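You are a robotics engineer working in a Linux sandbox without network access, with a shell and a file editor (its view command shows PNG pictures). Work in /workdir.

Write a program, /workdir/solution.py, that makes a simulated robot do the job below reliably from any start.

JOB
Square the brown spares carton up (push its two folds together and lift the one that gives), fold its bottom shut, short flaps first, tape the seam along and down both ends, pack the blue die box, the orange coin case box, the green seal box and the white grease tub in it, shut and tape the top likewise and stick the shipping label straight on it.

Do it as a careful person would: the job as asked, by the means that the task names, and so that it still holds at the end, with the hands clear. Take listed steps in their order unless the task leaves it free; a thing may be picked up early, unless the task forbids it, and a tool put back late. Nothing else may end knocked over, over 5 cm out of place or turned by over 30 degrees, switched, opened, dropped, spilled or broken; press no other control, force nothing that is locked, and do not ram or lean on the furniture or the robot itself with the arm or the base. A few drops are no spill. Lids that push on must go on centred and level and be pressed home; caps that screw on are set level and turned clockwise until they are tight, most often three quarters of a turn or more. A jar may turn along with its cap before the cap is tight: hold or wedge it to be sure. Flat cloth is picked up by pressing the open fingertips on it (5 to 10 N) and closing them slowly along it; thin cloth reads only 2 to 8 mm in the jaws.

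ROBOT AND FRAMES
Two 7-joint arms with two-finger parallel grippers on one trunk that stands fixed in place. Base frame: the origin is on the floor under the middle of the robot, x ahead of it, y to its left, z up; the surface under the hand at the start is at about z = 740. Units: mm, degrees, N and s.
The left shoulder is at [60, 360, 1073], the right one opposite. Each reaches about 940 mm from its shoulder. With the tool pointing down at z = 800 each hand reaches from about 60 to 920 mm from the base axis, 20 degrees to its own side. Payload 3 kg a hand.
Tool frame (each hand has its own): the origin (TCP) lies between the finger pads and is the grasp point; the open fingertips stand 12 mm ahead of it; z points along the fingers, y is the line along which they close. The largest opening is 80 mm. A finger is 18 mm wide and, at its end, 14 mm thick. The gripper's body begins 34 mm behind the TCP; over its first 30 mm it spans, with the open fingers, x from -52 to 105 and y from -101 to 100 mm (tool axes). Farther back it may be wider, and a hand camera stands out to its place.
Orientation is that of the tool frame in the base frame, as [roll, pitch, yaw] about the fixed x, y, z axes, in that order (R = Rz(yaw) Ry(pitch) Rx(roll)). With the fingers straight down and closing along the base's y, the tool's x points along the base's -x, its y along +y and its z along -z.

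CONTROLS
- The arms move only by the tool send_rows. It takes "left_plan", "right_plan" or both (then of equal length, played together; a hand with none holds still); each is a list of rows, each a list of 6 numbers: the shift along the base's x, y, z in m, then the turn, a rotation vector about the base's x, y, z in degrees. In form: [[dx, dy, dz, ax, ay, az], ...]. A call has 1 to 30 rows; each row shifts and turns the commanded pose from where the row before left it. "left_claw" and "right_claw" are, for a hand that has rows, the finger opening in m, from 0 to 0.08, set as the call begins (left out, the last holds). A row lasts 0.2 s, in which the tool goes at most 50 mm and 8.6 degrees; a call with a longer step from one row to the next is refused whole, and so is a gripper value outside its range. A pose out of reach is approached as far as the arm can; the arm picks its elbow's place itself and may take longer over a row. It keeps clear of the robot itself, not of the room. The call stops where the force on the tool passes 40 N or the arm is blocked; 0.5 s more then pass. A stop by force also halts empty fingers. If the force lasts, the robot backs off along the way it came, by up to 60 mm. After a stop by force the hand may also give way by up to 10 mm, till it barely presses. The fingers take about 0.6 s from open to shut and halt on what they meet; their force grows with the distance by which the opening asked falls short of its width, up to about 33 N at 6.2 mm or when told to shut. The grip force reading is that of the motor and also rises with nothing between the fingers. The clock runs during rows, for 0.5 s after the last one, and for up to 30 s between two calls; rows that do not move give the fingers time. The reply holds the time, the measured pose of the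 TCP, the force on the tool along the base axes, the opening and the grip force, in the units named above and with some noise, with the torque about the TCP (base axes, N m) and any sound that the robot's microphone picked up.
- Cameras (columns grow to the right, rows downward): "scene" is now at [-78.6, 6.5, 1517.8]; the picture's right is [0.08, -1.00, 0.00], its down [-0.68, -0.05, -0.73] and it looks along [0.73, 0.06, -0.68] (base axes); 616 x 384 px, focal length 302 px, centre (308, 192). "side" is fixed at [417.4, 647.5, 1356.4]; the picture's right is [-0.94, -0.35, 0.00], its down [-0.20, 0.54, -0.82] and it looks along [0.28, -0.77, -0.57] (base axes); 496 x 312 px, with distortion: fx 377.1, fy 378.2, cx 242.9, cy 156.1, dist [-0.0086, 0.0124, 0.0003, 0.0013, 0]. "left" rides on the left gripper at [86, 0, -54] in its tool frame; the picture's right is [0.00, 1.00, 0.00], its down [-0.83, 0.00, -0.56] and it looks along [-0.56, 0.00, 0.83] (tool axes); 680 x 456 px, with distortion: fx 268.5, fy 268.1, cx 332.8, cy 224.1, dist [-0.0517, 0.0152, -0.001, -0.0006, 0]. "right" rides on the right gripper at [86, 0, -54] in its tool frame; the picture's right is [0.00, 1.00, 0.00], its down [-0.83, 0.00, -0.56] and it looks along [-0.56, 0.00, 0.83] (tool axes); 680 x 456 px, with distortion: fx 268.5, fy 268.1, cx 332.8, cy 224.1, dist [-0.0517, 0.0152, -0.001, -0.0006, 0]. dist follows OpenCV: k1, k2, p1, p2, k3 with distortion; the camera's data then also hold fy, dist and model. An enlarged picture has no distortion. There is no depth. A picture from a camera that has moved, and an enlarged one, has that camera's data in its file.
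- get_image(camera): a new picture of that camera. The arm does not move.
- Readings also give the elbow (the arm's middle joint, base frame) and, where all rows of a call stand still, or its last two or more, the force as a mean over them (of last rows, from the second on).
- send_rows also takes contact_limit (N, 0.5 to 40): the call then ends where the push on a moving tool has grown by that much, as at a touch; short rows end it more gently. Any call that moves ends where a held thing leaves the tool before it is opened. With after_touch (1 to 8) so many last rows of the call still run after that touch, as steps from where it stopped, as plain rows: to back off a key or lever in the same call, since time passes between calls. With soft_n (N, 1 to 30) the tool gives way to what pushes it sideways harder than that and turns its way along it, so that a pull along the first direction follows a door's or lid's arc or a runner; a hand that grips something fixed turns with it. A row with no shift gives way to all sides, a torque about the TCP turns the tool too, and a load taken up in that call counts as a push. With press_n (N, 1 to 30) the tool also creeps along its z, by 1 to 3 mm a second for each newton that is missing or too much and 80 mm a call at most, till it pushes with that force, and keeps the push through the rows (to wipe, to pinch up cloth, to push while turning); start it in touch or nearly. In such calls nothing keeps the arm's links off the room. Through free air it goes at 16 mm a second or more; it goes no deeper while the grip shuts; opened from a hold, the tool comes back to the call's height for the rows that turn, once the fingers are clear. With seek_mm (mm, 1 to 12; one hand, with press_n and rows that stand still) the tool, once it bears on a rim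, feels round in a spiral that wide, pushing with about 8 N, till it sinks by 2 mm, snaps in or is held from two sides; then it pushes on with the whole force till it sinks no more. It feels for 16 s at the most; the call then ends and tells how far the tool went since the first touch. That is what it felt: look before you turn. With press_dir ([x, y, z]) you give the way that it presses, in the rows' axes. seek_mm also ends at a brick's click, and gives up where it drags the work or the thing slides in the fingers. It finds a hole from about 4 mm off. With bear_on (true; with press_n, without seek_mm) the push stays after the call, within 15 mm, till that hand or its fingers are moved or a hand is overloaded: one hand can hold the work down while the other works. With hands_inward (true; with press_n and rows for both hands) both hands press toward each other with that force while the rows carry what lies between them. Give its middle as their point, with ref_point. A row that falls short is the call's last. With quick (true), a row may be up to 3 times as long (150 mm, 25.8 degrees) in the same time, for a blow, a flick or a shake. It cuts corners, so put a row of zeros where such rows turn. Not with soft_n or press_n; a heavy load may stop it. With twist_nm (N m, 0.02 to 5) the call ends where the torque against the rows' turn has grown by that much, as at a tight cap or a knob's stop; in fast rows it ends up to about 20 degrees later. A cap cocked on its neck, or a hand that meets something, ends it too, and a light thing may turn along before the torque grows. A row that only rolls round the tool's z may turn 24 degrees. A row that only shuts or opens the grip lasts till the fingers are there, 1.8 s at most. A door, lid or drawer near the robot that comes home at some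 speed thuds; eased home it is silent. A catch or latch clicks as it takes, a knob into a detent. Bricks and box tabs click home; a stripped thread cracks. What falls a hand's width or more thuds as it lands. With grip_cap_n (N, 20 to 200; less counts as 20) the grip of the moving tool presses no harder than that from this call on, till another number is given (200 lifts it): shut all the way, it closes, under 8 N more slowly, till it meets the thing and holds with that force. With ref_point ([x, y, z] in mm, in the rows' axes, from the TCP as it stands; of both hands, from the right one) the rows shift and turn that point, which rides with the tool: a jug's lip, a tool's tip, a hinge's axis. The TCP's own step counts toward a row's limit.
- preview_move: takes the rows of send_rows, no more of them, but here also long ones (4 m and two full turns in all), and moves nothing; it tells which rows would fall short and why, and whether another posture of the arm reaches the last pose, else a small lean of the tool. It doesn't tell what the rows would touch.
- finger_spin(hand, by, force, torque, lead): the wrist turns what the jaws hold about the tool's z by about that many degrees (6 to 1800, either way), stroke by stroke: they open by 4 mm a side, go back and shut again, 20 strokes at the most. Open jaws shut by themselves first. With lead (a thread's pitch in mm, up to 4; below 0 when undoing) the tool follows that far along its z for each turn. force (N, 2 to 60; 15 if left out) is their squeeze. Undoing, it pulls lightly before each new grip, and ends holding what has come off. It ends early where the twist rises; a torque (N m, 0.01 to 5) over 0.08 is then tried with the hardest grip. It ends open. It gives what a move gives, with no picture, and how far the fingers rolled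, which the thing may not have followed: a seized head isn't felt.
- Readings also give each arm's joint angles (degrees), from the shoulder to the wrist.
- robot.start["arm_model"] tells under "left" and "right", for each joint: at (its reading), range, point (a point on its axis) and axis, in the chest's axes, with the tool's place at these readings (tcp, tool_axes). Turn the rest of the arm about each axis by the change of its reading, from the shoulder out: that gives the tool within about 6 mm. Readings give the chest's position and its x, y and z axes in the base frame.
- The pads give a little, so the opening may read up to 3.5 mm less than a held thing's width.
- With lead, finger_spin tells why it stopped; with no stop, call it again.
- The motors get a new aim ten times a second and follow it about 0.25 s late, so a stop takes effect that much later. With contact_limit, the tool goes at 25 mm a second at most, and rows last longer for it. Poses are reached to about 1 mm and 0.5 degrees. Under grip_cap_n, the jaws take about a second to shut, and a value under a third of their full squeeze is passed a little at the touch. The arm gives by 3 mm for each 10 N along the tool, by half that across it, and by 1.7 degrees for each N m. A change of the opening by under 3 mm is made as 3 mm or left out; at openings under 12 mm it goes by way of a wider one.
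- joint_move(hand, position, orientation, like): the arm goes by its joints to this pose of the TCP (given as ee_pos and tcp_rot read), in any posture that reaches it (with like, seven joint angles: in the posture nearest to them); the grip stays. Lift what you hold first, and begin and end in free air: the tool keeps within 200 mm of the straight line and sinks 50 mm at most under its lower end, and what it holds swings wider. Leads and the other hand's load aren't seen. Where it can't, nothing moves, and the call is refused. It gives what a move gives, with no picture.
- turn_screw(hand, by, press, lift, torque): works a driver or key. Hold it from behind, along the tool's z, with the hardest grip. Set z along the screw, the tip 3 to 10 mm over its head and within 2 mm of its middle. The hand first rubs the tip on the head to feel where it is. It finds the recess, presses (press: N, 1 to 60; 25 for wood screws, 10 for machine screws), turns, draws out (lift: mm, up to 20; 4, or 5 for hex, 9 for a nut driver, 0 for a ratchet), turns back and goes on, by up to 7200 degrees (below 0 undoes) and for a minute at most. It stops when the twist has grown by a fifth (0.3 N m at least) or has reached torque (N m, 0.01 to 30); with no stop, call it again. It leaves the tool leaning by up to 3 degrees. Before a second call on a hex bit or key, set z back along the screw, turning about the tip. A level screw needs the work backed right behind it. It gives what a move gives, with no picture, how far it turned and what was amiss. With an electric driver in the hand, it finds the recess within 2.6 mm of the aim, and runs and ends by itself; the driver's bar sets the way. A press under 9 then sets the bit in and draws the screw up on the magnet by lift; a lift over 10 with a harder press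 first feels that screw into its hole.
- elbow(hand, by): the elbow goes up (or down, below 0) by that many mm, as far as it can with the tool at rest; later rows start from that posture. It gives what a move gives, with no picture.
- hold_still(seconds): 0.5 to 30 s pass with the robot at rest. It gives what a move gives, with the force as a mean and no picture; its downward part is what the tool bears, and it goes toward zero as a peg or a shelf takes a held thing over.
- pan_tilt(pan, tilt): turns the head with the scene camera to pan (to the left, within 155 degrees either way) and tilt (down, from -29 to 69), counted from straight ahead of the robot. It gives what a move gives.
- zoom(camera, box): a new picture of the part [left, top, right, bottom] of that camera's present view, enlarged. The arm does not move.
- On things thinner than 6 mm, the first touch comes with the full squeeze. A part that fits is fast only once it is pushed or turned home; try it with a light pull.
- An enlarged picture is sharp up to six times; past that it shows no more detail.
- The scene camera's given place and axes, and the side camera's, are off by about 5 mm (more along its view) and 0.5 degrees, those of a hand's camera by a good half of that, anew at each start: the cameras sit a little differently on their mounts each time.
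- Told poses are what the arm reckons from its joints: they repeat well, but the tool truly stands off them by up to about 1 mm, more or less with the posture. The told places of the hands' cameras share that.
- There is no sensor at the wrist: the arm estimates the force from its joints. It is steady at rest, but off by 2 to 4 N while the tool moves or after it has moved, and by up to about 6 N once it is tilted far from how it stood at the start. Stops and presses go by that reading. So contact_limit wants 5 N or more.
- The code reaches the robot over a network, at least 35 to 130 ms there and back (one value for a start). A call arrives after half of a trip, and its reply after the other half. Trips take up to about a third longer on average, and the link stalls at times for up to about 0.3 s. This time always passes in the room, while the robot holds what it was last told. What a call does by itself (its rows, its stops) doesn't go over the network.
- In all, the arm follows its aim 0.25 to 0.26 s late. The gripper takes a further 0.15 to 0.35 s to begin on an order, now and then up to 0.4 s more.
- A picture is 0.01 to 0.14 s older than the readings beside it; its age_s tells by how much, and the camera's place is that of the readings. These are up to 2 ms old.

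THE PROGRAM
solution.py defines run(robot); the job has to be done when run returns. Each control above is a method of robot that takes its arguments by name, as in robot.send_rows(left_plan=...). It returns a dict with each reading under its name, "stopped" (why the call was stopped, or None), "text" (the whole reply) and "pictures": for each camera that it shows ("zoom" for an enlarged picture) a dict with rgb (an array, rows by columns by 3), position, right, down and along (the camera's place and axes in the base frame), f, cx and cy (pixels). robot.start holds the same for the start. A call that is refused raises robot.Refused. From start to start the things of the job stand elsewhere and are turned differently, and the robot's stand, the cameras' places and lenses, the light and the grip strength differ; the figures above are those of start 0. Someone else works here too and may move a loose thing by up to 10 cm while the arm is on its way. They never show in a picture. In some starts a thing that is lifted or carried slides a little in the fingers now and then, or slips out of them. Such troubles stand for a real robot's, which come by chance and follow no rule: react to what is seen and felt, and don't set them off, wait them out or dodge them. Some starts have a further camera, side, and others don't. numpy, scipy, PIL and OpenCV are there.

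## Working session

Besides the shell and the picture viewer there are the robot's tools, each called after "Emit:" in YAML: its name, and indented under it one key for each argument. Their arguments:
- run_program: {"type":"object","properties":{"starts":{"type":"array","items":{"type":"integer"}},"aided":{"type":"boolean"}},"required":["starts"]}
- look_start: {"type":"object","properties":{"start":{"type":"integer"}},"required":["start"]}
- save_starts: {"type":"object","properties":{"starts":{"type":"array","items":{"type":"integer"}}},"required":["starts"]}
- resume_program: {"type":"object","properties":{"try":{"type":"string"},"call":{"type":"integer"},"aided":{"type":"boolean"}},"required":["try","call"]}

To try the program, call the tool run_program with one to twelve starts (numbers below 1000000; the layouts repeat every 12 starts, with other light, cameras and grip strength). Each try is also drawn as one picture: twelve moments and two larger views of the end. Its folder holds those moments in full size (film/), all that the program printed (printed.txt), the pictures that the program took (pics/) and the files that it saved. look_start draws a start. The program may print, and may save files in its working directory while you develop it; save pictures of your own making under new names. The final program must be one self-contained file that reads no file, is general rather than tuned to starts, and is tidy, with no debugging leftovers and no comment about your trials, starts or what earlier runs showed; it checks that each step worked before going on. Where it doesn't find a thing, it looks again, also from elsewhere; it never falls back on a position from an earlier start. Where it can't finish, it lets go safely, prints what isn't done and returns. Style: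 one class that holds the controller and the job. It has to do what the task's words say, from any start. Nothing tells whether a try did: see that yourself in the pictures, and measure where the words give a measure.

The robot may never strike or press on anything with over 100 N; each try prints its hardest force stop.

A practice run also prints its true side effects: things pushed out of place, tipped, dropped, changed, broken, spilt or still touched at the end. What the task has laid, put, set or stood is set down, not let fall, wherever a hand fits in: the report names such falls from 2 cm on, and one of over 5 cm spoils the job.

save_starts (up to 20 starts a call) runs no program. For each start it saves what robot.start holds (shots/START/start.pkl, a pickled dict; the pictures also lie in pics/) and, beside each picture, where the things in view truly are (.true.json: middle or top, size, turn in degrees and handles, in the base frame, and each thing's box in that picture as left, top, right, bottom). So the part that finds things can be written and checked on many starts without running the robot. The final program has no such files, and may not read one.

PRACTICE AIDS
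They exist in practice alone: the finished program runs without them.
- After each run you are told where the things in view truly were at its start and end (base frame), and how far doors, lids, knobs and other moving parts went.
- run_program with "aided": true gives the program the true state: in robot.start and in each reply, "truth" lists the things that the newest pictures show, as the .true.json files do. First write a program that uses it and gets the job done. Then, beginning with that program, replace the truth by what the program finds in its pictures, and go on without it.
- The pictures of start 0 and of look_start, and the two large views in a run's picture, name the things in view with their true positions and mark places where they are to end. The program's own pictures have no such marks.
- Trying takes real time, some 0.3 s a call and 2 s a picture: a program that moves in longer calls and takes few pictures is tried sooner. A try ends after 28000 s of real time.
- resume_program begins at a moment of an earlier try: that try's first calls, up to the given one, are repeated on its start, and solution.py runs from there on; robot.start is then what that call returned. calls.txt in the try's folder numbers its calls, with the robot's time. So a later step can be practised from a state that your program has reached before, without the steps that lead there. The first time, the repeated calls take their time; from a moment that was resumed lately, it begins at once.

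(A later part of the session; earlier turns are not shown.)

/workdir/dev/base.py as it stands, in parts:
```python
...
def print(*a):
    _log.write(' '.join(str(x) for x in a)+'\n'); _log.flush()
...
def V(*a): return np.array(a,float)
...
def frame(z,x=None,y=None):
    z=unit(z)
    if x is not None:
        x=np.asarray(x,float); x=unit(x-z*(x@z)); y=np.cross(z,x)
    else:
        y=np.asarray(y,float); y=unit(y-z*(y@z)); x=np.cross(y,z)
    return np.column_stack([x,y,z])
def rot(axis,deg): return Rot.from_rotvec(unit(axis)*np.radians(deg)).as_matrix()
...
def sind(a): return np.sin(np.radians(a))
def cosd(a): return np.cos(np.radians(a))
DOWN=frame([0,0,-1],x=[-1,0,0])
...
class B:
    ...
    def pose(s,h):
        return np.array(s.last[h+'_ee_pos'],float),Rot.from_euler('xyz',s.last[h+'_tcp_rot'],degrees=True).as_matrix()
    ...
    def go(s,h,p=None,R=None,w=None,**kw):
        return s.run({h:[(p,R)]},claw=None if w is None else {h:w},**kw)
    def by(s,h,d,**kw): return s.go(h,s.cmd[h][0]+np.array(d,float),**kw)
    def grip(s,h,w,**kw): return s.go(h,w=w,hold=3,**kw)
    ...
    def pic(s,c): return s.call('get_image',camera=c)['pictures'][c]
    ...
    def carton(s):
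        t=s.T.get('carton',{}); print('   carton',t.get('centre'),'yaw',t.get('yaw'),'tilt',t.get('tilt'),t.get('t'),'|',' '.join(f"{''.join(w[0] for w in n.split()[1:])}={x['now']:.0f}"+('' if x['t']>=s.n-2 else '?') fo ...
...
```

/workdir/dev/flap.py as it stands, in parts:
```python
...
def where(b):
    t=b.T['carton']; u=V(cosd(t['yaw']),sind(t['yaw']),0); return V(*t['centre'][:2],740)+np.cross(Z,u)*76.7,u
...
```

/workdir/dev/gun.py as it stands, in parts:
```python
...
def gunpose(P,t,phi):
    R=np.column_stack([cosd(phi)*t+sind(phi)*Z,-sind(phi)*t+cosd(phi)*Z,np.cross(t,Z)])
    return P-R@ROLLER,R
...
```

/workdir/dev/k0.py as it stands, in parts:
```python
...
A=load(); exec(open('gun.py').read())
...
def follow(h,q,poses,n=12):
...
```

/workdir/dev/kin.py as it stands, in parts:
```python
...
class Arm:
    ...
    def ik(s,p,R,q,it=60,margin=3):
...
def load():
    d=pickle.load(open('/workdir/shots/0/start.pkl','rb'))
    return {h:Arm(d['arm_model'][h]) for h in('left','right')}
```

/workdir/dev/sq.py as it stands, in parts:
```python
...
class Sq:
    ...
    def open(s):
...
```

```bash
cd /workdir; ls; ls dev; cat dev/base.py; cat dev/gun.py; cat dev/e1.py
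```

```text
dev
pics
runs
shots
solution.py
start0
base.py
base0.py
e1.py
flap.py
gun.py
k0.py
k1.py
kin.py
mk
mont.py
pr
sq.py
top.py
turn.py
zm
zr
import numpy as np, cv2, json, os, sys, time
_log=open('log.txt','w')
def print(*a):
    _log.write(' '.join(str(x) for x in a)+'\n'); _log.flush()
from scipy.spatial.transform import Rotation as Rot
from PIL import Image
np.set_printoptions(precision=1,suppress=True,linewidth=200)
X,Y,Z=np.eye(3)
def V(*a): return np.array(a,float)
def unit(v):
    v=np.asarray(v,float); return v/np.linalg.norm(v)
def frame(z,x=None,y=None):
    z=unit(z)
    if x is not None:
        x=np.asarray(x,float); x=unit(x-z*(x@z)); y=np.cross(z,x)
    else:
        y=np.asarray(y,float); y=unit(y-z*(y@z)); x=np.cross(y,z)
    return np.column_stack([x,y,z])
def rot(axis,deg): return Rot.from_rotvec(unit(axis)*np.radians(deg)).as_matrix()
def rv(R): return Rot.from_matrix(R).as_rotvec(degrees=True)
def sind(a): return np.sin(np.radians(a))
def cosd(a): return np.cos(np.radians(a))
DOWN=frame([0,0,-1],x=[-1,0,0])
CAMP=V(86,0,-54); CAMR=np.column_stack([[0,1,0],[-.828,0,-.561],[-.561,0,.828]])
def proj(c,P):
    q=np.atleast_2d(P)-c['position']; x=q@c['right']/(q@c['along']); y=q@c['down']/(q@c['along'])
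    if c.get('dist') is not None:
        k1,k2,p1,p2,k3=c['dist']; r2=x*x+y*y; f=1+k1*r2+k2*r2*r2+k3*r2**3
        x,y=x*f+2*p1*x*y+p2*(r2+2*x*x),y*f+p1*(r2+2*y*y)+2*p2*x*y
    return np.stack([c['f']*x+c['cx'],c.get('fy',c['f'])*y+c['cy']],-1)
KNOWN=('time:','chest','head pan','left joints allow','right joints allow','stops so far')+tuple(h+k for h in('left_','right_') for k in('ee_pos','tcp_rot','ft_force','moment','grip_width','grasp_force','joint angles','elbow:','mean force'))
class B:
    def __init__(s,robot):
        s.r=robot; s.last=robot.start; s.cmd={h:s.pose(h) for h in('left','right')}; s.T={}; s.cams={}; s.n=0; s.quiet=False
        s.take(robot.start)
    def take(s,d):
        if 'left_ee_pos' in d: s.last=d
        if d.get('truth'): s.tt=s.n
        for c,p in (d.get('pictures') or {}).items():
            if c!='zoom': s.cams[c]=p
        for x in d.get('truth') or []: s.T[x['name'].replace('brown spares ','')]=dict(x,t=s.n)
        return d
    def call(s,name,**kw):
        s.n+=1
        return s.take(getattr(s.r,name)(**kw))
    def pose(s,h):
        return np.array(s.last[h+'_ee_pos'],float),Rot.from_euler('xyz',s.last[h+'_tcp_rot'],degrees=True).as_matrix()
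    def force(s,h): return np.array(s.last[h+'_ft_force'])
    def run(s,paths,step=45,dstep=8,claw=None,hold=0,**kw):
        """paths: hand -> list of (p,R), equal length."""
        cur={h:s.cmd[h] for h in paths}; rows={h:[] for h in paths}; ends={h:[] for h in paths}
        for k in range(max(len(v) for v in paths.values())):
            nxt={}; n=1
            for h,v in paths.items():
                p,R=v[min(k,len(v)-1)]; p=cur[h][0] if p is None else np.array(p,float); R=cur[h][1] if R is None else R
                nxt[h]=(p,R); n=max(n,int(np.ceil(max(np.linalg.norm(p-cur[h][0])/step,np.linalg.norm(rv(R@cur[h][1].T))/dstep)-1e-6)))
            for h in paths:
                dp=(nxt[h][0]-cur[h][0])/n; dr=rv(nxt[h][1]@cur[h][1].T)/n
                for i in range(1,n+1):
                    rows[h].append([float(x) for x in np.r_[dp/1000,dr]]); ends[h].append((cur[h][0]+dp*i,Rot.from_rotvec(dr*i,degrees=True).as_matrix()@cur[h][1]))
            cur=nxt
        for h in paths:
            rows[h]+=[[0]*6]*hold; ends[h]+=[cur[h]]*hold
        N=len(rows[h]); m=int(np.ceil(N/np.ceil(N/30)))
        for i in range(0,N,m):
            a={h+'_plan':rows[h][i:i+m] for h in paths}
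            if i==0 and claw: a.update({h+'_claw':w/1000 for h,w in claw.items()})
            d=s.call('send_rows',**a,**kw)
            for h in paths: s.cmd[h]=ends[h][min(i+m,N)-1]
            odd=[l for l in d['text'].split('\n') if not l.startswith(KNOWN)]
            if odd or d['stopped']: print('   !!',odd or d['stopped'])
            if d['stopped'] or any('out of reach' in l for l in odd):
                for h in paths: s.cmd[h]=s.pose(h)
                break
        if any(k in kw for k in('press_n','soft_n')):
            for h in paths: s.cmd[h]=s.pose(h)
        if not s.quiet: s.show(*paths)
        return d
    def show(s,*hs):
        print(f'#{s.n}',*[f"{h[0]} {s.pose(h)[0]} e{s.pose(h)[0]-s.cmd[h][0]} a{np.linalg.norm(rv(s.pose(h)[1]@s.cmd[h][1].T)):.1f} F{s.force(h)} w{s.last[h+'_grip_width']}" for h in hs])
    def go(s,h,p=None,R=None,w=None,**kw):
        return s.run({h:[(p,R)]},claw=None if w is None else {h:w},**kw)
    def by(s,h,d,**kw): return s.go(h,s.cmd[h][0]+np.array(d,float),**kw)
    def grip(s,h,w,**kw): return s.go(h,w=w,hold=3,**kw)
    def jm(s,h,p,R,like=None):
        kw={} if like is None else {'like':[float(x) for x in like]}
        d=s.call('joint_move',hand=h,position=[float(x) for x in p],orientation=[float(x) for x in Rot.from_matrix(R).as_euler('xyz',degrees=True)],**kw)
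        s.cmd[h]=(np.array(p,float),R)
        if d['stopped']: print('   !!',d['stopped']); s.cmd[h]=s.pose(h)
        s.show(h); print('    q',d[h+'_joint angles'])
    def pic(s,c): return s.call('get_image',camera=c)['pictures'][c]
    def zoom(s,c,box): return s.call('zoom',camera=c,box=box)['pictures']['zoom']
    def cam(s,c):
        if c in('left','right'):
            p,R=s.pose(c); A=R@CAMR
            return dict(position=p+R@CAMP,right=A[:,0],down=A[:,1],along=A[:,2],f=268.5,cx=332.8,cy=224.1,size=(680,456))
        if c not in s.cams: s.pic(c)
        return dict(s.cams[c],size=s.cams[c]['rgb'].shape[1::-1])
    def look(s,c,P,r):
        cam=s.cam(c); P=np.array(P,float); u,v=proj(cam,P)[0]; W,H=cam['size']
        half=min(W/2,cam['f']*r/((P-cam['position'])@cam['along'])); hh=half*H/W
        u=np.clip(u,half,W-half); v=np.clip(v,hh,H-hh)
        return s.zoom(c,[int(u-half),int(v-hh),int(u+half),int(v+hh)])
    def carton(s):
        t=s.T.get('carton',{}); print('   carton',t.get('centre'),'yaw',t.get('yaw'),'tilt',t.get('tilt'),t.get('t'),'|',' '.join(f"{''.join(w[0] for w in n.split()[1:])}={x['now']:.0f}"+('' if x['t']>=s.n-2 else '?') for n,x in sorted(s.T.items(),key=lambda kv:kv[0].split()[::-1]) if 'now' in x and abs(x['now'])>1.5 and n!='carton back wall'))
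def aim(eye,target,down):
    a=unit(np.array(target,float)-eye); d=unit(np.array(down,float)-a*(a@np.array(down,float))); R=np.column_stack([np.cross(d,a),d,a])@CAMR.T
    R=Rot.from_matrix(R).as_matrix()
    return np.array(eye,float)-R@CAMP,R
ROLLER=V(-200,-33,0)
def gunpose(P,t,phi):
    R=np.column_stack([cosd(phi)*t+sind(phi)*Z,-sind(phi)*t+cosd(phi)*Z,np.cross(t,Z)])
    return P-R@ROLLER,R
def gunrep(b):
    t=b.T.get('red tape gun'); p,R=b.pose('right')
    print('   gun handle',R.T@(V(*t['handles'][0])-p),'centre',R.T@(V(*t['centre'])-p),t['t'])
def takegun(b):
    u=V(cosd(4),sind(4),0); g=V(784,-541,769)+35*u; R=rot(Z,4)@DOWN
    b.go('right',g+60*Z,R,w=60); b.go('right',g,step=12); b.grip('right',0)
    b.by('right',[0,0,60],step=15)
    return g,R
def run(robot):
    b=B(robot); b.pic('scene'); c,u=where(b); v=np.cross(Z,u); t=-u; top=920.4
    b.go('right',[640,-450,1050]); takegun(b); b.go('right',[620,-480,1000],DOWN)
    R=frame(-Z,x=t); p=c+t*85; p[2]=top+12
    b.go('left',p+Z*80,R,w=50); b.go('left',p+Z*50); b.go('left',p-Z*5,step=5,hold=2); b.pic('scene'); b.carton()
    c,u=where(b); E=c-t*(113.4+12); E[2]=top
    b.jm('right',*gunpose(E-t*50+Z*20,t,110))
    b.go('right',*gunpose(E-t*10-Z*60,t,110),step=15); print('ready',b.n)
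    b.go('right',*gunpose(E+t*3-Z*60,t,110),step=2,hold=3); b.look('scene',E,150); b.carton()
    b.go('right',*gunpose(E+t*3-Z*30,t,110),step=4,hold=2); b.look('scene',E,150); b.carton()
    b.go('right',*gunpose(E+t*3-Z*0,t,110),step=4,hold=2); b.look('scene',E,150); b.carton()
    K=E+t*12
    b.run({'right':[gunpose(K+8*(-t*cosd(a)+Z*sind(a)),t,110) for a in (0,30,60,90)]},step=3,hold=2); b.look('scene',E,150); b.carton()
    for d in (30,70):
        b.go('right',*gunpose(K+t*d+Z*7,t,110),step=4,hold=2); b.look('scene',E+t*50,150); b.carton()
    b.pic('side'); b.look('side',E+t*50,150)
```

```bash
cd /workdir/dev; cat sq.py turn.py flap.py kin.py k0.py; cat mk pr zm
```

```text
def tand(a): return np.tan(np.radians(a))
class Sq:
    def __init__(s,b):
        s.b=b; t=b.T['carton']; s.c=V(*t['centre'][:2],740); s.yaw=t['yaw']; s.u=V(cosd(s.yaw),sind(s.yaw),0); s.v=np.cross(Z,s.u)
        s.t=14; s.RR=rot(s.v,s.t)@rot(Z,s.yaw+90)@DOWN; s.H=s.c+s.u*110+Z*3.4
    def right(s,a,push=0,down=0):
        u=s.u; K=s.H+150*(u*cosd(a)+Z*sind(a)); dz=np.interp(a,[90,130],[2,5])
        du=0 if dz>=0 else max(dz*tand(s.t),min(3.4,dz/tand(a)+3.4/sind(a)) if a<90 else dz/tand(a)+3.4/sind(a)); d=unit(K-(s.H-220*u))
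        return K+Z*(dz-down)+u*du-d*push-s.RR@V(0,-40,12),s.RR
    def left(s,a,push=0):
        tl=np.interp(a,[15,60],[2.5,27]); R=rot(s.v,-tl)@rot(Z,s.yaw)@DOWN
        p=s.c-s.u*(110-push+max(0,75*(1/tand(77)-1/tand(a))))-R@V(-9,0,9); p[2]=740.8+12*cosd(tl)+8*sind(tl)
        return p,R
    def open(s):
        b=s.b; pl,RL=s.left(2,-8); pr,RR=s.right(2,-8)
        b.run({'left':[(pl+50*Z,RL)],'right':[(pr+50*Z,RR)]},claw={'left':0,'right':80})
        b.run({'left':[(pl+10*Z,RL)],'right':[(pr+10*Z,RR)]},step=10); b.run({'left':[(pl,RL)],'right':[(pr,RR)]},step=2.5)
        b.run({'left':[s.left(2,8)],'right':[s.right(2,8)]},step=2,hold=2); b.pic('scene'); b.carton()
        for a in (8,15,25,45,60,70,80,90,100):
            F=np.interp(a,[8,15,25,45,80],[8,7,5,3,2])
            b.run({'left':[s.left(a,F)],'right':[s.right(a,F,np.interp(a,[45,90],[0,6]))]},step=5,dstep=3,hold=2); b.pic('scene'); b.carton()
        b.by('left',-s.u*30+Z*5,step=10); b.by('left',-s.u*150+Z*150-s.v*100); b.pic('scene'); b.carton()
    def bend(s,a0,a1):
        b=s.b
        b.run({'right':[s.right(a,0,np.interp(a,[100,130],[6,4])) for a in np.arange(a0,a1+1,5)]},step=14,hold=2); b.pic('scene'); b.carton()
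    def back(s,a1,a0):
        b=s.b
        b.run({'right':[s.right(a,0,0) for a in np.arange(a1,a0-1,-5)]},step=14,hold=2); b.pic('scene'); b.carton()
def drag(b,c1,yaw1):
    t=b.T['carton']; c=V(*t['centre'][:2],740); yaw=t['yaw']
    def at(c,yaw,z): return c+V(cosd(yaw),sind(yaw),0)*100+Z*z,rot(Z,yaw+90)@DOWN
    b.go('right',*at(c,yaw,60),w=80); b.go('right',*at(c,yaw,20),step=8,hold=2); 
    b.go('right',*at(V(*c1,740),yaw1,20),step=12,dstep=3,hold=1); b.by('right',Z*50,step=20); b.pic('scene'); b.carton()
def park(b,name,to):
    t=b.T[name]; p=V(*t['centre'][:2],757); yaw=(t['yaw']+90)%180-90 if 'tub' not in name else 0; R=rot(Z,yaw)@DOWN
    b.go('left',p+Z*90,R,w=76); b.go('left',p,step=15); b.grip('left',0,grip_cap_n=20); b.by('left',Z*70,step=25)
    b.go('left',V(*to,827),DOWN); b.go('left',V(*to,757.3),step=15); b.grip('left',76); b.by('left',Z*70,step=35)
def quarter(b,c,u,hh,hd,dv,zc,to,s=15,w=44):
    """c: centre of the body's bounding box on the table; hh half height, hd half depth"""
    v=np.cross(Z,u); C=c+Z*hh; G=c+v*dv+Z*zc; H={}
    for h,k in (('left',-1),('right',1)):
        R=frame(-k*u*cosd(s)+v*sind(s),x=-v); H[h]=(G+k*u*113.4-R@V(8,0,12),R,k)
    b.run({h:[(p+k*u*40+Z*120,rot(u,0)@R),(p+k*u*25,R)] for h,(p,R,k) in H.items()},claw={'left':w,'right':w}); print(b.last['left_joint angles'],b.last['right_joint angles'])
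    b.run({h:[(p-k*u*5,R)] for h,(p,R,k) in H.items()},step=4,hold=2)
    path={h:[] for h in H}; C1=V(*to,740+hd)
    for a in (0,10,20,30,45,60,70,80,90):
        Q=rot(-u,a); M=C+(C1-C)*a/90; M[2]=740+hh*cosd(a)+hd*sind(a)+12
        for h,(p,R,k) in H.items(): path[h].append((M+Q@(p-k*u*5-C),Q@R))
    b.run(path,step=15,dstep=5); print(b.last['left_joint angles'],b.last['right_joint angles'])
    b.run({h:[(b.cmd[h][0]-Z*13,None)] for h in H},step=3,hold=2); b.pic('scene'); b.carton()
    b.run({h:[(b.cmd[h][0]+H[h][2]*u*12,None)] for h in H},step=4)
    b.run({h:[(b.cmd[h][0]+H[h][2]*u*60+Z*30,None),(b.cmd[h][0]+H[h][2]*u*80+Z*200,DOWN)] for h in H}); b.pic('scene'); b.carton()
def tipat(R,sgn,P,n,w=80):
    """TCP so that the finger on the sgn side of y touches the plane through P with normal n"""
    cs=[R@V(0,sgn*(w/2+e),13) for e in (0,14)]; m=R@V(0,sgn*(w/2+7),13)
    return P-m+n*(m@n-min(c@n for c in cs))
def shorts(b,c,u,zh,betas,tilt=25,show=True):
    v=np.cross(Z,u)
    def at(k,be,back=0):
        i=-k*u; R=frame(i*sind(tilt)-Z*cosd(tilt),x=-v); d=i*sind(be)+Z*cosd(be); n=-i*cosd(be)+Z*sind(be)
        P=V(c[0],c[1],zh)+k*u*110+d*np.interp(be,[0,90,135],[52,45,34])+n*(3.4+back)
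        return tipat(R,-k*(-1) if False else k,P,n),R
    H=(('left',-1),('right',1))
    b.run({h:[(at(k,0,20)[0]+Z*60,at(k,0)[1]),at(k,0,20)] for h,k in H},claw={'left':80,'right':80})
    a0=0
    for a1 in betas:
        if a1<0: b.call('hold_still',seconds=-a1); b.pic('scene'); print('hold',-a1); b.carton(); continue
        b.run({h:[at(k,be) for be in np.linspace(a0,a1,int(abs(a1-a0)/10)+2)] for h,k in H},step=6,hold=2); a0=a1
        if show: b.pic('scene'); b.carton()
    b.run({h:[(b.cmd[h][0]+Z*40+k*u*10,None),(b.cmd[h][0]+Z*120+k*u*80,None)] for h,k in H},step=20); b.pic('scene'); b.carton()
def where(b):
    t=b.T['carton']; u=V(cosd(t['yaw']),sind(t['yaw']),0); return V(*t['centre'][:2],740)+np.cross(Z,u)*76.7,u
def longflap(b,h,c,u,zh,k,betas):
    """k=-1 near flap, +1 far flap"""
    v=np.cross(Z,u); i=-k*v; R=frame(-Z,x=-v)
    def at(be,pre=0):
        d=i*sind(be)+Z*cosd(be); n=-i*cosd(be)+Z*sind(be)
        return V(c[0],c[1],zh)+k*v*75+d*75+n*3.4+Z*(12-pre)-i*np.interp(be,[0,90],[-2,4]),R
    b.go(h,*at(0,-40),w=60); b.go(h,*at(0,-3),step=12); a0=0
    for a1 in betas:
        if a1<0: b.call('hold_still',seconds=-a1); continue
        b.run({h:[at(be,np.interp(be,[0,10],[0,2.5])) for be in np.linspace(a0,a1,int(abs(a1-a0)/5)+2)]},step=4,hold=2); a0=a1
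        b.pic('scene'); b.carton()
    b.run({h:[at(be,0) for be in np.linspace(a0,45,6)]+[at(45,-40)]},step=10); b.pic('scene'); b.carton()
import numpy as np, pickle
from scipy.spatial.transform import Rotation as Rot
class Arm:
    def __init__(s,m,chest=(0,0,1073)):
        s.q0=np.array(m['at'],float); s.lim=np.array(m['range'],float)
        s.pt=np.array(m['point'],float)+chest; s.ax=np.array(m['axis'],float); s.ax/=np.linalg.norm(s.ax,axis=1)[:,None]
        s.p0=np.array(m['tcp'],float)+chest; s.R0=Rot.from_matrix(np.array(m['tool_axes']).T).as_matrix()
        s.K=np.array([[[0,-a[2],a[1]],[a[2],0,-a[0]],[-a[1],a[0],0]] for a in s.ax]); s.K2=s.K@s.K
    def fk(s,q):
        R=np.eye(3); t=np.zeros(3); P=[];A=[]
        d=np.radians(np.asarray(q)-s.q0)
        for i in range(7):
            P.append(R@s.pt[i]+t); A.append(R@s.ax[i])
            Ri=np.eye(3)+np.sin(d[i])*s.K[i]+(1-np.cos(d[i]))*s.K2[i]
            t=t+R@(s.pt[i]-Ri@s.pt[i]); R=R@Ri
        return R@s.p0+t,R@s.R0,np.array(P),np.array(A)
    def ik(s,p,R,q,it=60,margin=3):
        q=np.array(q,float); lo=s.lim[:,0]+margin; hi=s.lim[:,1]-margin; lo[3]=30
        for k in range(it):
            pp,RR,P,A=s.fk(q)
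            e=np.r_[p-pp,200*Rot.from_matrix(R@RR.T).as_rotvec()]
            if np.linalg.norm(e)<0.3: break
            J=np.vstack([np.cross(A,pp-P).T,200*A.T])
            free=np.ones(7,bool)
            for _ in range(3):
                Jf=J*free; dq=np.degrees(Jf.T@np.linalg.solve(Jf@Jf.T+100*np.eye(6),e))
                bad=((q<=lo)&(dq<0))|((q>=hi)&(dq>0))
                if not bad.any(): break
                free&=~bad
            dq*=min(1,12/max(1e-9,np.abs(dq).max())); q=np.clip(q+dq,lo,hi)
        return q,np.linalg.norm(e)
def load():
    d=pickle.load(open('/workdir/shots/0/start.pkl','rb'))
    return {h:Arm(d['arm_model'][h]) for h in('left','right')}
import sys
exec(open('base.py').read().split('KNOWN')[0].replace("_log=open('log.txt','w')","_log=sys.stdout"))
from kin import *
A=load(); exec(open('gun.py').read())
rng=np.random.default_rng(0)
def sols(h,p,R,n=40):
    a=A[h]; out=[]
    for i in range(n):
        q=rng.uniform(a.lim[:,0],a.lim[:,1]); q[3]=abs(q[3]); q,e=a.ik(p,R,q)
        if e<1:
            el=a.fk(q)[2][3]
            if all(np.abs(q-o).max()>35 for o,_ in out): out.append((q,el))
    return out
def follow(h,q,poses,n=12):
    a=A[h]; p0,R0=a.fk(q)[:2]; res=[]
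    for p,R in poses:
        r=rv(R@R0.T); w=0
        for s in np.linspace(0,1,n+1)[1:]:
            q,e=a.ik(p0+(p-p0)*s,Rot.from_rotvec(r*s,degrees=True).as_matrix()@R0,q); w=max(w,e)
        res.append((q.round(),round(w))); p0,R0=p,R
    return res
#!/bin/sh
cd /workdir/dev; cat base.py "$@" > ../solution.py
#!/bin/bash
R=${2:-$(ls -d /workdir/runs/*/ | tail -1)}
F=$(find $R -name log.txt | head -1)
head -${1:-200} $F | cut -c1-220
#!/bin/bash
# zm cols scale first count [run]  : montage of zooms of the newest run
R=${5:-$(ls -d /workdir/runs/*/ | tail -1)}
rm -f /tmp/m.png; python3 /workdir/dev/mont.py /tmp/m.png $1 $2 $(ls $R/pics/*zoom.png | tail -n +$3 | head -$4)
```

```bash
cd /workdir; ls runs | tail -8; ls runs/027_start0 runs/027_start0/pics | head -40; cat runs/027_start0/calls.txt | tail -20; ./dev/pr; cat shots/0/pics/*scene*.true.json | python3 -c "
import json,sys
d=json.load(sys.stdin)
for x in (d if isinstance(d,list) else d.get('things',d)): print(x)"
```

```text
020_start0
021_start0
022_start0
023_start0
024_start0
025_start0
026_start0
027_start0
runs/027_start0:
calls.txt
film
film.png
log.txt
pics
printed.txt
solution.py

runs/027_start0/pics:
194_side.json
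194_side.png
195_scene.json
195_scene.png
206_scene.json
206_scene.png
148 275.4 s get_image
149 278.6 s send_rows
150 278.6 s get_image
151 281.8 s send_rows
152 281.9 s get_image
153 286.4 s hold_still
154 290.0 s send_rows
155 290.0 s get_image
156 290.1 s get_image
157 290.1 s get_image
158 292.3 s send_rows
159 294.4 s send_rows
160 295.9 s send_rows
161 298.1 s send_rows
162 299.6 s send_rows
163 302.1 s send_rows
164 305.1 s send_rows
165 305.9 s send_rows
166 309.0 s send_rows
167 309.1 s get_image
#2 r [ 639.7 -450.9 1051.3] e[-0.3 -0.9  1.3] a0.2 F[-1.   1.9 -0.3] w60.0
#3 r [ 819.1 -538.4  828.8] e[ 0.2  0.2 -0.2] a0.2 F[-1.6  1.1  0.6] w60.0
#4 r [ 819.2 -538.5  769.6] e[0.3 0.1 0.6] a0.2 F[-0.6 -0.1  0.2] w60.0
#5 r [ 818.9 -538.3  769.1] e[-0.   0.3  0.1] a0.2 F[-2.3  1.1  1.2] w22.0
#6 r [ 818.6 -538.3  829.2] e[-0.3  0.3  0.2] a0.3 F[-0.4  2.6 -4.4] w22.0
#7 r [ 621.  -479.8 1000.1] e[1.  0.2 0.1] a0.2 F[-1.6  1.7 -3.9] w22.0
#8 l [ 672.   -22.8 1011.9] e[ 0.3 -0.8 -0.5] a0.2 F[-0.8  1.9  1.6] w49.9
#9 l [671.9 -22.5 982.2] e[ 0.2 -0.5 -0.2] a0.2 F[-0.6 -0.3  3. ] w49.9
#10 l [672.8 -22.6 931.8] e[ 1.1 -0.6  4.4] a0.1 F[-0.8  1.3 10.8] w49.0
   carton [595.0, -107.0, 866.0] yaw -90.0 tilt 90 11 | bbf=88 fbf=88 lbf=90 rbf=90 lw=88 rw=88
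{'name': 'brown spares carton', 'centre': [731.0, -161.0, 742.0], 'size': [220.0, 101.0, 4.0], 'yaw': -105.0, 'tilt': 0, 'foot_top_z': [740.0, 743.0]}
{'name': 'blue die box', 'centre': [618.0, 131.0, 760.0], 'size': [70.0, 50.0, 40.0], 'yaw': -73.0, 'tilt': 0, 'foot_top_z': [740.0, 780.0], 'box': [276, 207, 299, 228]}
{'name': 'brown spares carton inside', 'top': [688.0, -149.0, 818.0], 'size': [208.0, 138.0], 'yaw': -105.0}
{'name': 'orange coin case box', 'centre': [624.0, 32.0, 757.0], 'size': [65.0, 50.0, 35.0], 'yaw': -41.0, 'tilt': 0, 'foot_top_z': [740.0, 775.0], 'box': [304, 206, 328, 230]}
{'name': 'green seal box', 'centre': [724.0, 100.0, 752.0], 'size': [75.0, 45.0, 25.0], 'yaw': -23.0, 'tilt': 0, 'foot_top_z': [740.0, 765.0], 'box': [289, 188, 309, 208]}
{'name': 'white grease tub', 'centre': [645.0, 223.0, 759.0], 'size': [48.0, 48.0, 38.0], 'yaw': 169.0, 'tilt': 0, 'foot_top_z': [740.0, 778.0], 'box': [254, 202, 269, 218]}
{'name': 'shipping label', 'centre': [839.0, 260.0, 815.0], 'size': [76.0, 114.0, 0.0], 'yaw': -95.0, 'tilt': 0, 'foot_top_z': [814.0, 816.0], 'box': [247, 154, 274, 174]}
{'name': 'brown spares carton back bottom flap', 'centre': [607.0, -283.0, 751.0], 'handles': [[569.0, -310.0, 751.0]], 'moves': 'turns', 'axis': [-0.25, -0.97, 0.0], 'pivot': [644.0, -293.0, 751.0], 'now': 0.0, 'shut_open': [90.0, 0.0], 'box': [376, 213, 445, 246]}
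{'name': 'brown spares carton back wall', 'centre': [693.0, -306.0, 751.0], 'moves': 'turns', 'axis': [-0.97, 0.25, 0.0], 'pivot': [665.0, -412.0, 749.0], 'now': 178.0, 'shut_open': [90.0, 0.0], 'box': [379, 194, 446, 229]}
{'name': 'brown spares carton right bottom flap', 'centre': [602.0, -318.0, 744.0], 'handles': [[579.0, -287.0, 744.0]], 'moves': 'turns', 'axis': [0.25, 0.97, -0.03], 'pivot': [639.0, -328.0, 744.0], 'now': -0.0, 'shut_open': [90.0, 0.0]}
{'name': 'brown spares carton front bottom flap', 'centre': [645.0, -138.0, 742.0], 'handles': [[625.0, -96.0, 742.0]], 'moves': 'turns', 'axis': [0.25, 0.97, 0.0], 'pivot': [682.0, -148.0, 742.0], 'now': 0.0, 'shut_open': [90.0, 0.0], 'box': [333, 214, 395, 236]}
{'name': 'brown spares carton left bottom flap', 'centre': [658.0, -105.0, 748.0], 'handles': [[623.0, -121.0, 749.0]], 'moves': 'turns', 'axis': [-0.25, -0.97, 0.03], 'pivot': [695.0, -115.0, 748.0], 'now': 0.0, 'shut_open': [90.0, 0.0], 'box': [333, 203, 378, 228]}
{'name': 'brown spares carton left wall', 'centre': [740.0, -127.0, 748.0], 'moves': 'turns', 'axis': [-0.97, 0.25, 0.0], 'pivot': [721.0, -199.0, 749.0], 'now': 2.0, 'shut_open': [90.0, 0.0], 'box': [338, 187, 383, 212]}
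{'name': 'brown spares carton back top flap', 'centre': [779.0, -328.0, 751.0], 'handles': [[807.0, -336.0, 751.0]], 'moves': 'turns', 'axis': [0.25, 0.97, 0.0], 'pivot': [742.0, -318.0, 751.0], 'now': 0.0, 'shut_open': [90.0, 0.0], 'box': [385, 182, 445, 208]}
{'name': 'brown spares carton front top flap', 'centre': [817.0, -183.0, 742.0], 'handles': [[846.0, -191.0, 742.0]], 'moves': 'turns', 'axis': [-0.25, -0.97, 0.0], 'pivot': [780.0, -173.0, 742.0], 'now': 0.0, 'shut_open': [90.0, 0.0]}
{'name': 'brown spares carton left top flap', 'centre': [822.0, -148.0, 748.0], 'handles': [[851.0, -156.0, 748.0]], 'moves': 'turns', 'axis': [0.25, 0.97, -0.03], 'pivot': [785.0, -139.0, 748.0], 'now': 0.0, 'shut_open': [90.0, 0.0], 'box': [345, 175, 386, 195]}
```

View /workdir/start0/pics/000_scene.png

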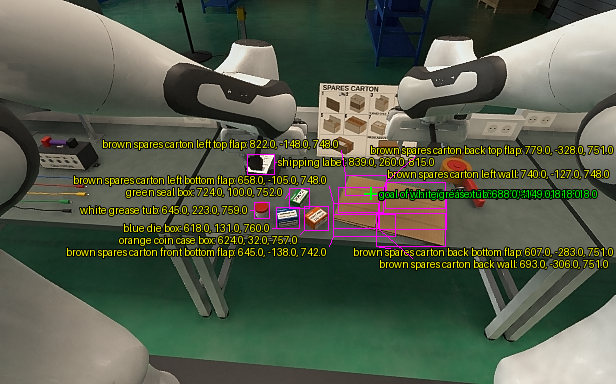

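```bash
cd /workdir/dev; cat > k2.py <<'E'
exec(open('k0.py').read())
def gp(P,t,phi,tau,flip=False):
    p,R=gunpose(P,t,phi); R=R@rot(Y,-tau)
    return p,(R@rot(Z,180) if flip else R)
def path(c,t,tau,flip,top=920,p0=95,p1=40):
    E=c-t*125; N=c+t*125
    L=[(E-t*30+Z*(top+30),p0),(E+Z*(top-60),p0),(E+Z*(top+12),p0),(c+Z*(top+12),80),(N+Z*(top+12),60),(N+Z*(top-60),p1),(N+t*40+Z*(top-60),p1-15)]
    return [gp(P,t,ph,tau,flip) for P,ph in L]
if __name__=='__main__':
  a=A['right']
  for flip in (False,):
    for tau in (0,25):
      g=V(819,-538,769); Rg=DOWN@rot(Y,-tau)
      q0,e=a.ik(g+Z*200,Rg,a.q0); print('grasp',q0.round(),e,Rg[:,2])
      for ang,cy in ((90,-110),(90,0),(120,-50),(135,-50),(150,0),(180,-110),(180,0),(180,80)):
        t=V(cosd(ang),sind(ang),0); c=V(690,cy,0)
        for top in (920,848):
          r=follow('right',q0,path(c,t,tau,flip,top),n=16)
          print(tau,ang,cy,top,[w for q,w in r],r[1][0],r[-1][0])
E
python3 k2.py
```

```text
grasp [-11.  52.  -3.  54.   3.  74. -14.] 0.2773418633425695 [ 0.  0. -1.]
0 90 -110 920 [12, 17, 16, 6, 5, 69, 132] [ 161.   -6. -151.  133. -161.   50.  -10.] [ 161.  -85.  -95.  104. -161.   71. -153.]
0 90 -110 848 [23, 38, 20, 11, 0, 0, 0] [  87.   62.  -76.  131. -161.   45.   53.] [  75.   73.  -44.   64.  -82.   41. -106.]
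0 90 0 920 [0, 0, 0, 0, 0, 0, 21] [  38.   10.  -18.  128. -153.   50.  -10.] [  40.   89.   63.   30. -161.   64. -142.]
0 90 0 848 [0, 0, 0, 0, 0, 0, 31] [  43.   20.  -22.  128. -153.   57.   -3.] [  40.   92.   59.   30. -161.   63. -136.]
0 120 -50 920 [0, 0, 0, 20, 21, 27, 27] [-18.  24.  29. 110. 148.  42.  17.] [113.  96. -83.  83. 161.  -3.  49.]
0 120 -50 848 [0, 0, 0, 31, 49, 33, 13] [-21.  33.  31. 110. 148.  47.  10.] [  -7.   96.   74.  106.  161.   71. -139.]
0 135 -50 920 [8, 0, 0, 16, 70, 95, 115] [-46.  92. 100.  92.  82. -10.  12.] [-19.  96.  78. 124. -20. -30.  36.]
0 135 -50 848 [6, 0, 0, 0, 31, 27, 0] [-46.  79.  81.  92.  98.   9.   7.] [ -21.   94.   72.  123.  159.   60. -141.]
0 150 0 920 [20, 0, 0, 0, 37, 57, 81] [-35.  82.  85.  87.  32.  10.  70.] [-24.  96.  75. 134. -25. -30.  37.]
0 150 0 848 [18, 0, 0, 0, 39, 58, 83] [-34.  89.  84.  85.  34.  11.  62.] [-22.  96.  67. 130. -36. -30.  46.]
0 180 -110 920 [61, 22, 1, 0, 0, 0, 0] [-13.  91.  90.  30.  -0.  73.  94.] [-94.  95.  63. 170. -28.  13.  26.]
0 180 -110 848 [57, 20, 3, 0, 0, 0, 0] [-13.  96.  88.  30.   0.  72.  89.] [-91.  95.  54. 165. -22.  14.  10.]
0 180 0 920 [56, 33, 12, 4, 0, 0, 0] [-4. 91. 90. 30. -0. 62. 94.] [-62.  96.  66. 162. -32. -12.  33.]
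0 180 0 848 [53, 31, 14, 3, 0, 0, 0] [-4. 96. 89. 30.  1. 61. 89.] [-60.  96.  77. 149.  80.   2. -69.]
0 180 80 920 [55, 51, 29, 21, 0, 0, 0] [ 3. 91. 90. 30. -0. 53. 94.] [-40.  93.  68. 151. -37. -24.  43.]
0 180 80 848 [52, 49, 31, 19, 0, 0, 0] [ 3. 96. 89. 30.  1. 52. 88.] [-42.  90.  77. 136. 109.  10. -93.]
grasp [-14.  37.   1.  89.  10.  31. -22.] 0.015694091862746194 [ 0.4  0.  -0.9]
25 90 -110 920 [0, 0, 0, 0, 0, 0, 0] [ -16.    8.   22.  119. -160.   12.  -15.] [  46.   73.   24.   39. -106.   82. -139.]
25 90 -110 848 [0, 0, 0, 0, 0, 0, 2] [ -42.   19.   49.  123. -159.   24.  -25.] [  38.   96.   77.   30. -161.   89. -145.]
25 90 0 920 [0, 0, 0, 0, 0, 7, 64] [  37.   10.  -23.  116. -138.   14.  -27.] [  74.   92.  -79.   30.   -0.   55. -154.]
25 90 0 848 [0, 0, 0, 0, 0, 11, 71] [  50.   20.  -35.  117. -151.   18.   -6.] [  73.   96.  -78.   30.   -1.   53. -150.]
25 120 -50 920 [0, 0, 0, 0, 0, 0, 15] [ -1.  22.  17. 102. 115.  14.  57.] [101.  85. -70.  62. 161. -30.  35.]
25 120 -50 848 [0, 0, 0, 0, 0, 0, 18] [ -3.  29.  18. 101. 127.  17.  41.] [100.  93. -70.  59. 161. -30.  43.]
25 135 -50 920 [0, 0, 0, 0, 0, 0, 0] [-2. 29. 17. 95. 89. 27. 73.] [127.  89. -78. 101. 161.  -5.  44.]
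25 135 -50 848 [0, 0, 0, 0, 0, 0, 7] [-5. 36. 20. 94. 96. 26. 61.] [126.  96. -74.  97. 161.  -7.  51.]
25 150 0 920 [0, 0, 0, 0, 0, 0, 8] [ 2. 40. 17. 79. 72. 37. 83.] [143.  96. -81. 121. 161.  17.  49.]
25 150 0 848 [0, 0, 0, 0, 0, 13, 27] [ 1. 46. 19. 79. 75. 35. 75.] [141.  96. -75. 116. 161.  12.  51.]
25 180 -110 920 [39, 35, 14, 6, 0, 0, 25] [-11.  78.  67.  30.  -0.  75. 101.] [-73.  67.  59. 171. -59. -30.  64.]
25 180 -110 848 [32, 28, 8, 0, 0, 0, 12] [-10.  83.  66.  30.  -0.  73.  96.] [-73.  85.  48. 171. -42. -30.  30.]
25 180 0 920 [50, 48, 26, 18, 0, 11, 48] [ -2.  79.  66.  30.  -0.  64. 104.] [-58.  92.  79. 167.   4. -30.  12.]
25 180 0 848 [43, 41, 20, 11, 0, 17, 43] [ -1.  84.  66.  30.  -0.  62. 100.] [-56.  96.  61. 162. -17. -30.  16.]
25 180 80 920 [67, 65, 43, 34, 0, 23, 64] [  5.  79.  65.  30.  -0.  56. 106.] [-41.  90.  80. 156.   2. -30.  18.]
25 180 80 848 [60, 59, 37, 28, 0, 30, 60] [  5.  84.  65.  30.  -0.  54. 102.] [-40.  96.  67. 151. -15. -30.  22.]
```

```bash
cd /workdir/dev; cat > gun.py <<'E'
ROLLER=V(-200,-33,0); TAU=25
def gunpose(P,t,phi):
    R=np.column_stack([cosd(phi)*t+sind(phi)*Z,-sind(phi)*t+cosd(phi)*Z,np.cross(t,Z)])
    return P-R@ROLLER,R@rot(Y,-TAU)
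def gunrep(b):
    t=b.T.get('red tape gun'); p,R=b.pose('right'); R=R@rot(Y,TAU)
    print('   gun handle',R.T@(V(*t['handles'][0])-p),'centre',R.T@(V(*t['centre'])-p),t['t'])
def takegun(b):
    u=V(cosd(4),sind(4),0); g=V(784,-541,769)+35*u; R=rot(Z,4)@DOWN@rot(Y,-TAU)
    b.go('right',g+60*Z,R,w=60); b.go('right',g,step=12); b.grip('right',0)
    b.by('right',[0,0,60],step=15)
    return g,R
E
cat > e1.py <<'E'
def run(robot):
    b=B(robot); b.pic('scene'); c,u=where(b); v=np.cross(Z,u); t=-u; top=920.4
    b.go('right',[640,-450,1050]); takegun(b); b.go('right',[620,-480,1000]); b.pic('right'); b.pic('scene'); gunrep(b)
    R=frame(-Z*cosd(20)-t*sind(20),x=t); p=c+t*95; p[2]=top+14
    b.go('left',p+Z*80,R,w=50); b.go('left',p+Z*50); b.go('left',p-Z*5,step=5,hold=2); b.pic('scene'); b.carton()
    c,u=where(b); E=c-t*(113.4+12); E[2]=top; ph=95
    b.go('right',*gunpose(E-t*50+Z*20,t,ph)); print(b.last['right_joint angles'])
    b.go('right',*gunpose(E-t*10-Z*60,t,ph),step=15); print('ready',b.n,b.last['right_joint angles']); b.pic('scene'); gunrep(b); b.pic('right'); b.pic('side')
E
./mk sq.py flap.py gun.py e1.py
```

```text
(no output)
```

Emit:
resume_program:
  try: "026_start0"
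  call: 156
  aided: true

```text
start 0: the program ran to its end; ended at 319 s after 18 calls; force stops 0; side effects: sp carton back bottom is still touched; sp carton front bottom is still touched; sp gun is still touched; picture: runs/028_start0/film.png
truly, at the start (base frame, mm): brown spares carton middle [731.0, -161.0, 742.0], turned -105.0 degrees; blue die box middle [618.0, 131.0, 760.0], turned -73.0 degrees; brown spares carton inside top [688.0, -149.0, 818.0], turned -105.0 degrees; orange coin case box middle [624.0, 32.0, 757.0], turned -41.0 degrees; green seal box middle [724.0, 100.0, 752.0], turned -23.0 degrees; white grease tub middle [645.0, 223.0, 759.0], turned 169.0 degrees; shipping label middle [839.0, 260.0, 815.0], turned -95.0 degrees; brown spares carton back bottom flap middle [607.0, -283.0, 751.0], turned to 0.0 degrees (shut 90.0, open 0.0); brown spares carton back wall middle [693.0, -306.0, 751.0], turned to 178.0 degrees (shut 90.0, open 0.0); brown spares carton right bottom flap middle [602.0, -318.0, 744.0], turned to -0.0 degrees (shut 90.0, open 0.0); brown spares carton front bottom flap middle [645.0, -138.0, 742.0], turned to 0.0 degrees (shut 90.0, open 0.0); brown spares carton left bottom flap middle [658.0, -105.0, 748.0], turned to 0.0 degrees (shut 90.0, open 0.0); brown spares carton left wall middle [740.0, -127.0, 748.0], turned to 2.0 degrees (shut 90.0, open 0.0); brown spares carton back top flap middle [779.0, -328.0, 751.0], turned to 0.0 degrees (shut 90.0, open 0.0); brown spares carton front top flap middle [817.0, -183.0, 742.0], turned to 0.0 degrees (shut 90.0, open 0.0); brown spares carton left top flap middle [822.0, -148.0, 748.0], turned to 0.0 degrees (shut 90.0, open 0.0)
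truly, at the end (base frame, mm): brown spares carton middle [595.0, -107.0, 866.0], turned -90.0 degrees; blue die box middle [619.0, 419.0, 760.0], turned 0.0 degrees; brown spares carton inside top [672.0, -108.0, 911.0], turned -90.0 degrees; orange coin case box middle [719.0, 419.0, 757.0], turned 0.0 degrees; green seal box middle [819.0, 419.0, 752.0], turned -1.0 degrees; white grease tub middle [645.0, 223.0, 759.0], turned 169.0 degrees; shipping label middle [904.0, 316.0, 815.0], turned -169.0 degrees; brown spares carton left bottom flap middle [671.0, -37.0, 913.0], turned to 89.7 degrees (shut 90.0, open 0.0); brown spares carton left wall middle [673.0, 1.0, 866.0], turned to 87.8 degrees (shut 90.0, open 0.0); red tape gun middle [673.0, -305.0, 998.0], turned 89.0 degrees; brown spares carton front bottom flap middle [633.0, -107.0, 918.0], turned to 89.0 degrees (shut 90.0, open 0.0); brown spares carton back bottom flap middle [710.0, -114.0, 918.0], turned to 88.8 degrees (shut 90.0, open 0.0); brown spares carton back wall middle [748.0, -114.0, 866.0], turned to 92.2 degrees (shut 90.0, open 0.0); brown spares carton left top flap middle [673.0, 1.0, 781.0], turned to 0.0 degrees (shut 90.0, open 0.0); brown spares carton right bottom flap middle [672.0, -184.0, 913.0], turned to 89.7 degrees (shut 90.0, open 0.0); brown spares carton front top flap middle [595.0, -107.0, 778.0], turned to 0.7 degrees (shut 90.0, open 0.0)
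truly, parts that move: brown spares carton back bottom flap turns from 90 (shut) to 0 (open) degrees: 0 at the start, 0 to 88.8 on the way, 88.8 at the end; brown spares carton back wall turns from 90 (shut) to 0 (open) degrees: 178 at the start, 92.2 to 178 on the way, 92.2 at the end; brown spares carton right bottom flap turns from 90 (shut) to 0 (open) degrees: -0 at the start, -0 to 89.7 on the way, 89.7 at the end; brown spares carton front bottom flap turns from 90 (shut) to 0 (open) degrees: 0 at the start, 0 to 89.1 on the way, 89 at the end; brown spares carton left bottom flap turns from 90 (shut) to 0 (open) degrees: 0 at the start, 0 to 89.7 on the way, 89.7 at the end; brown spares carton left wall turns from 90 (shut) to 0 (open) degrees: 2 at the start, 2 to 87.8 on the way, 87.8 at the end; brown spares carton back top flap turns from 90 (shut) to 0 (open) degrees: 0 at the start, 0 to 1.5 on the way, 1.5 at the end; brown spares carton front top flap turns from 90 (shut) to 0 (open) degrees: 0 at the start, 0 to 0.9 on the way, 0.7 at the end
```

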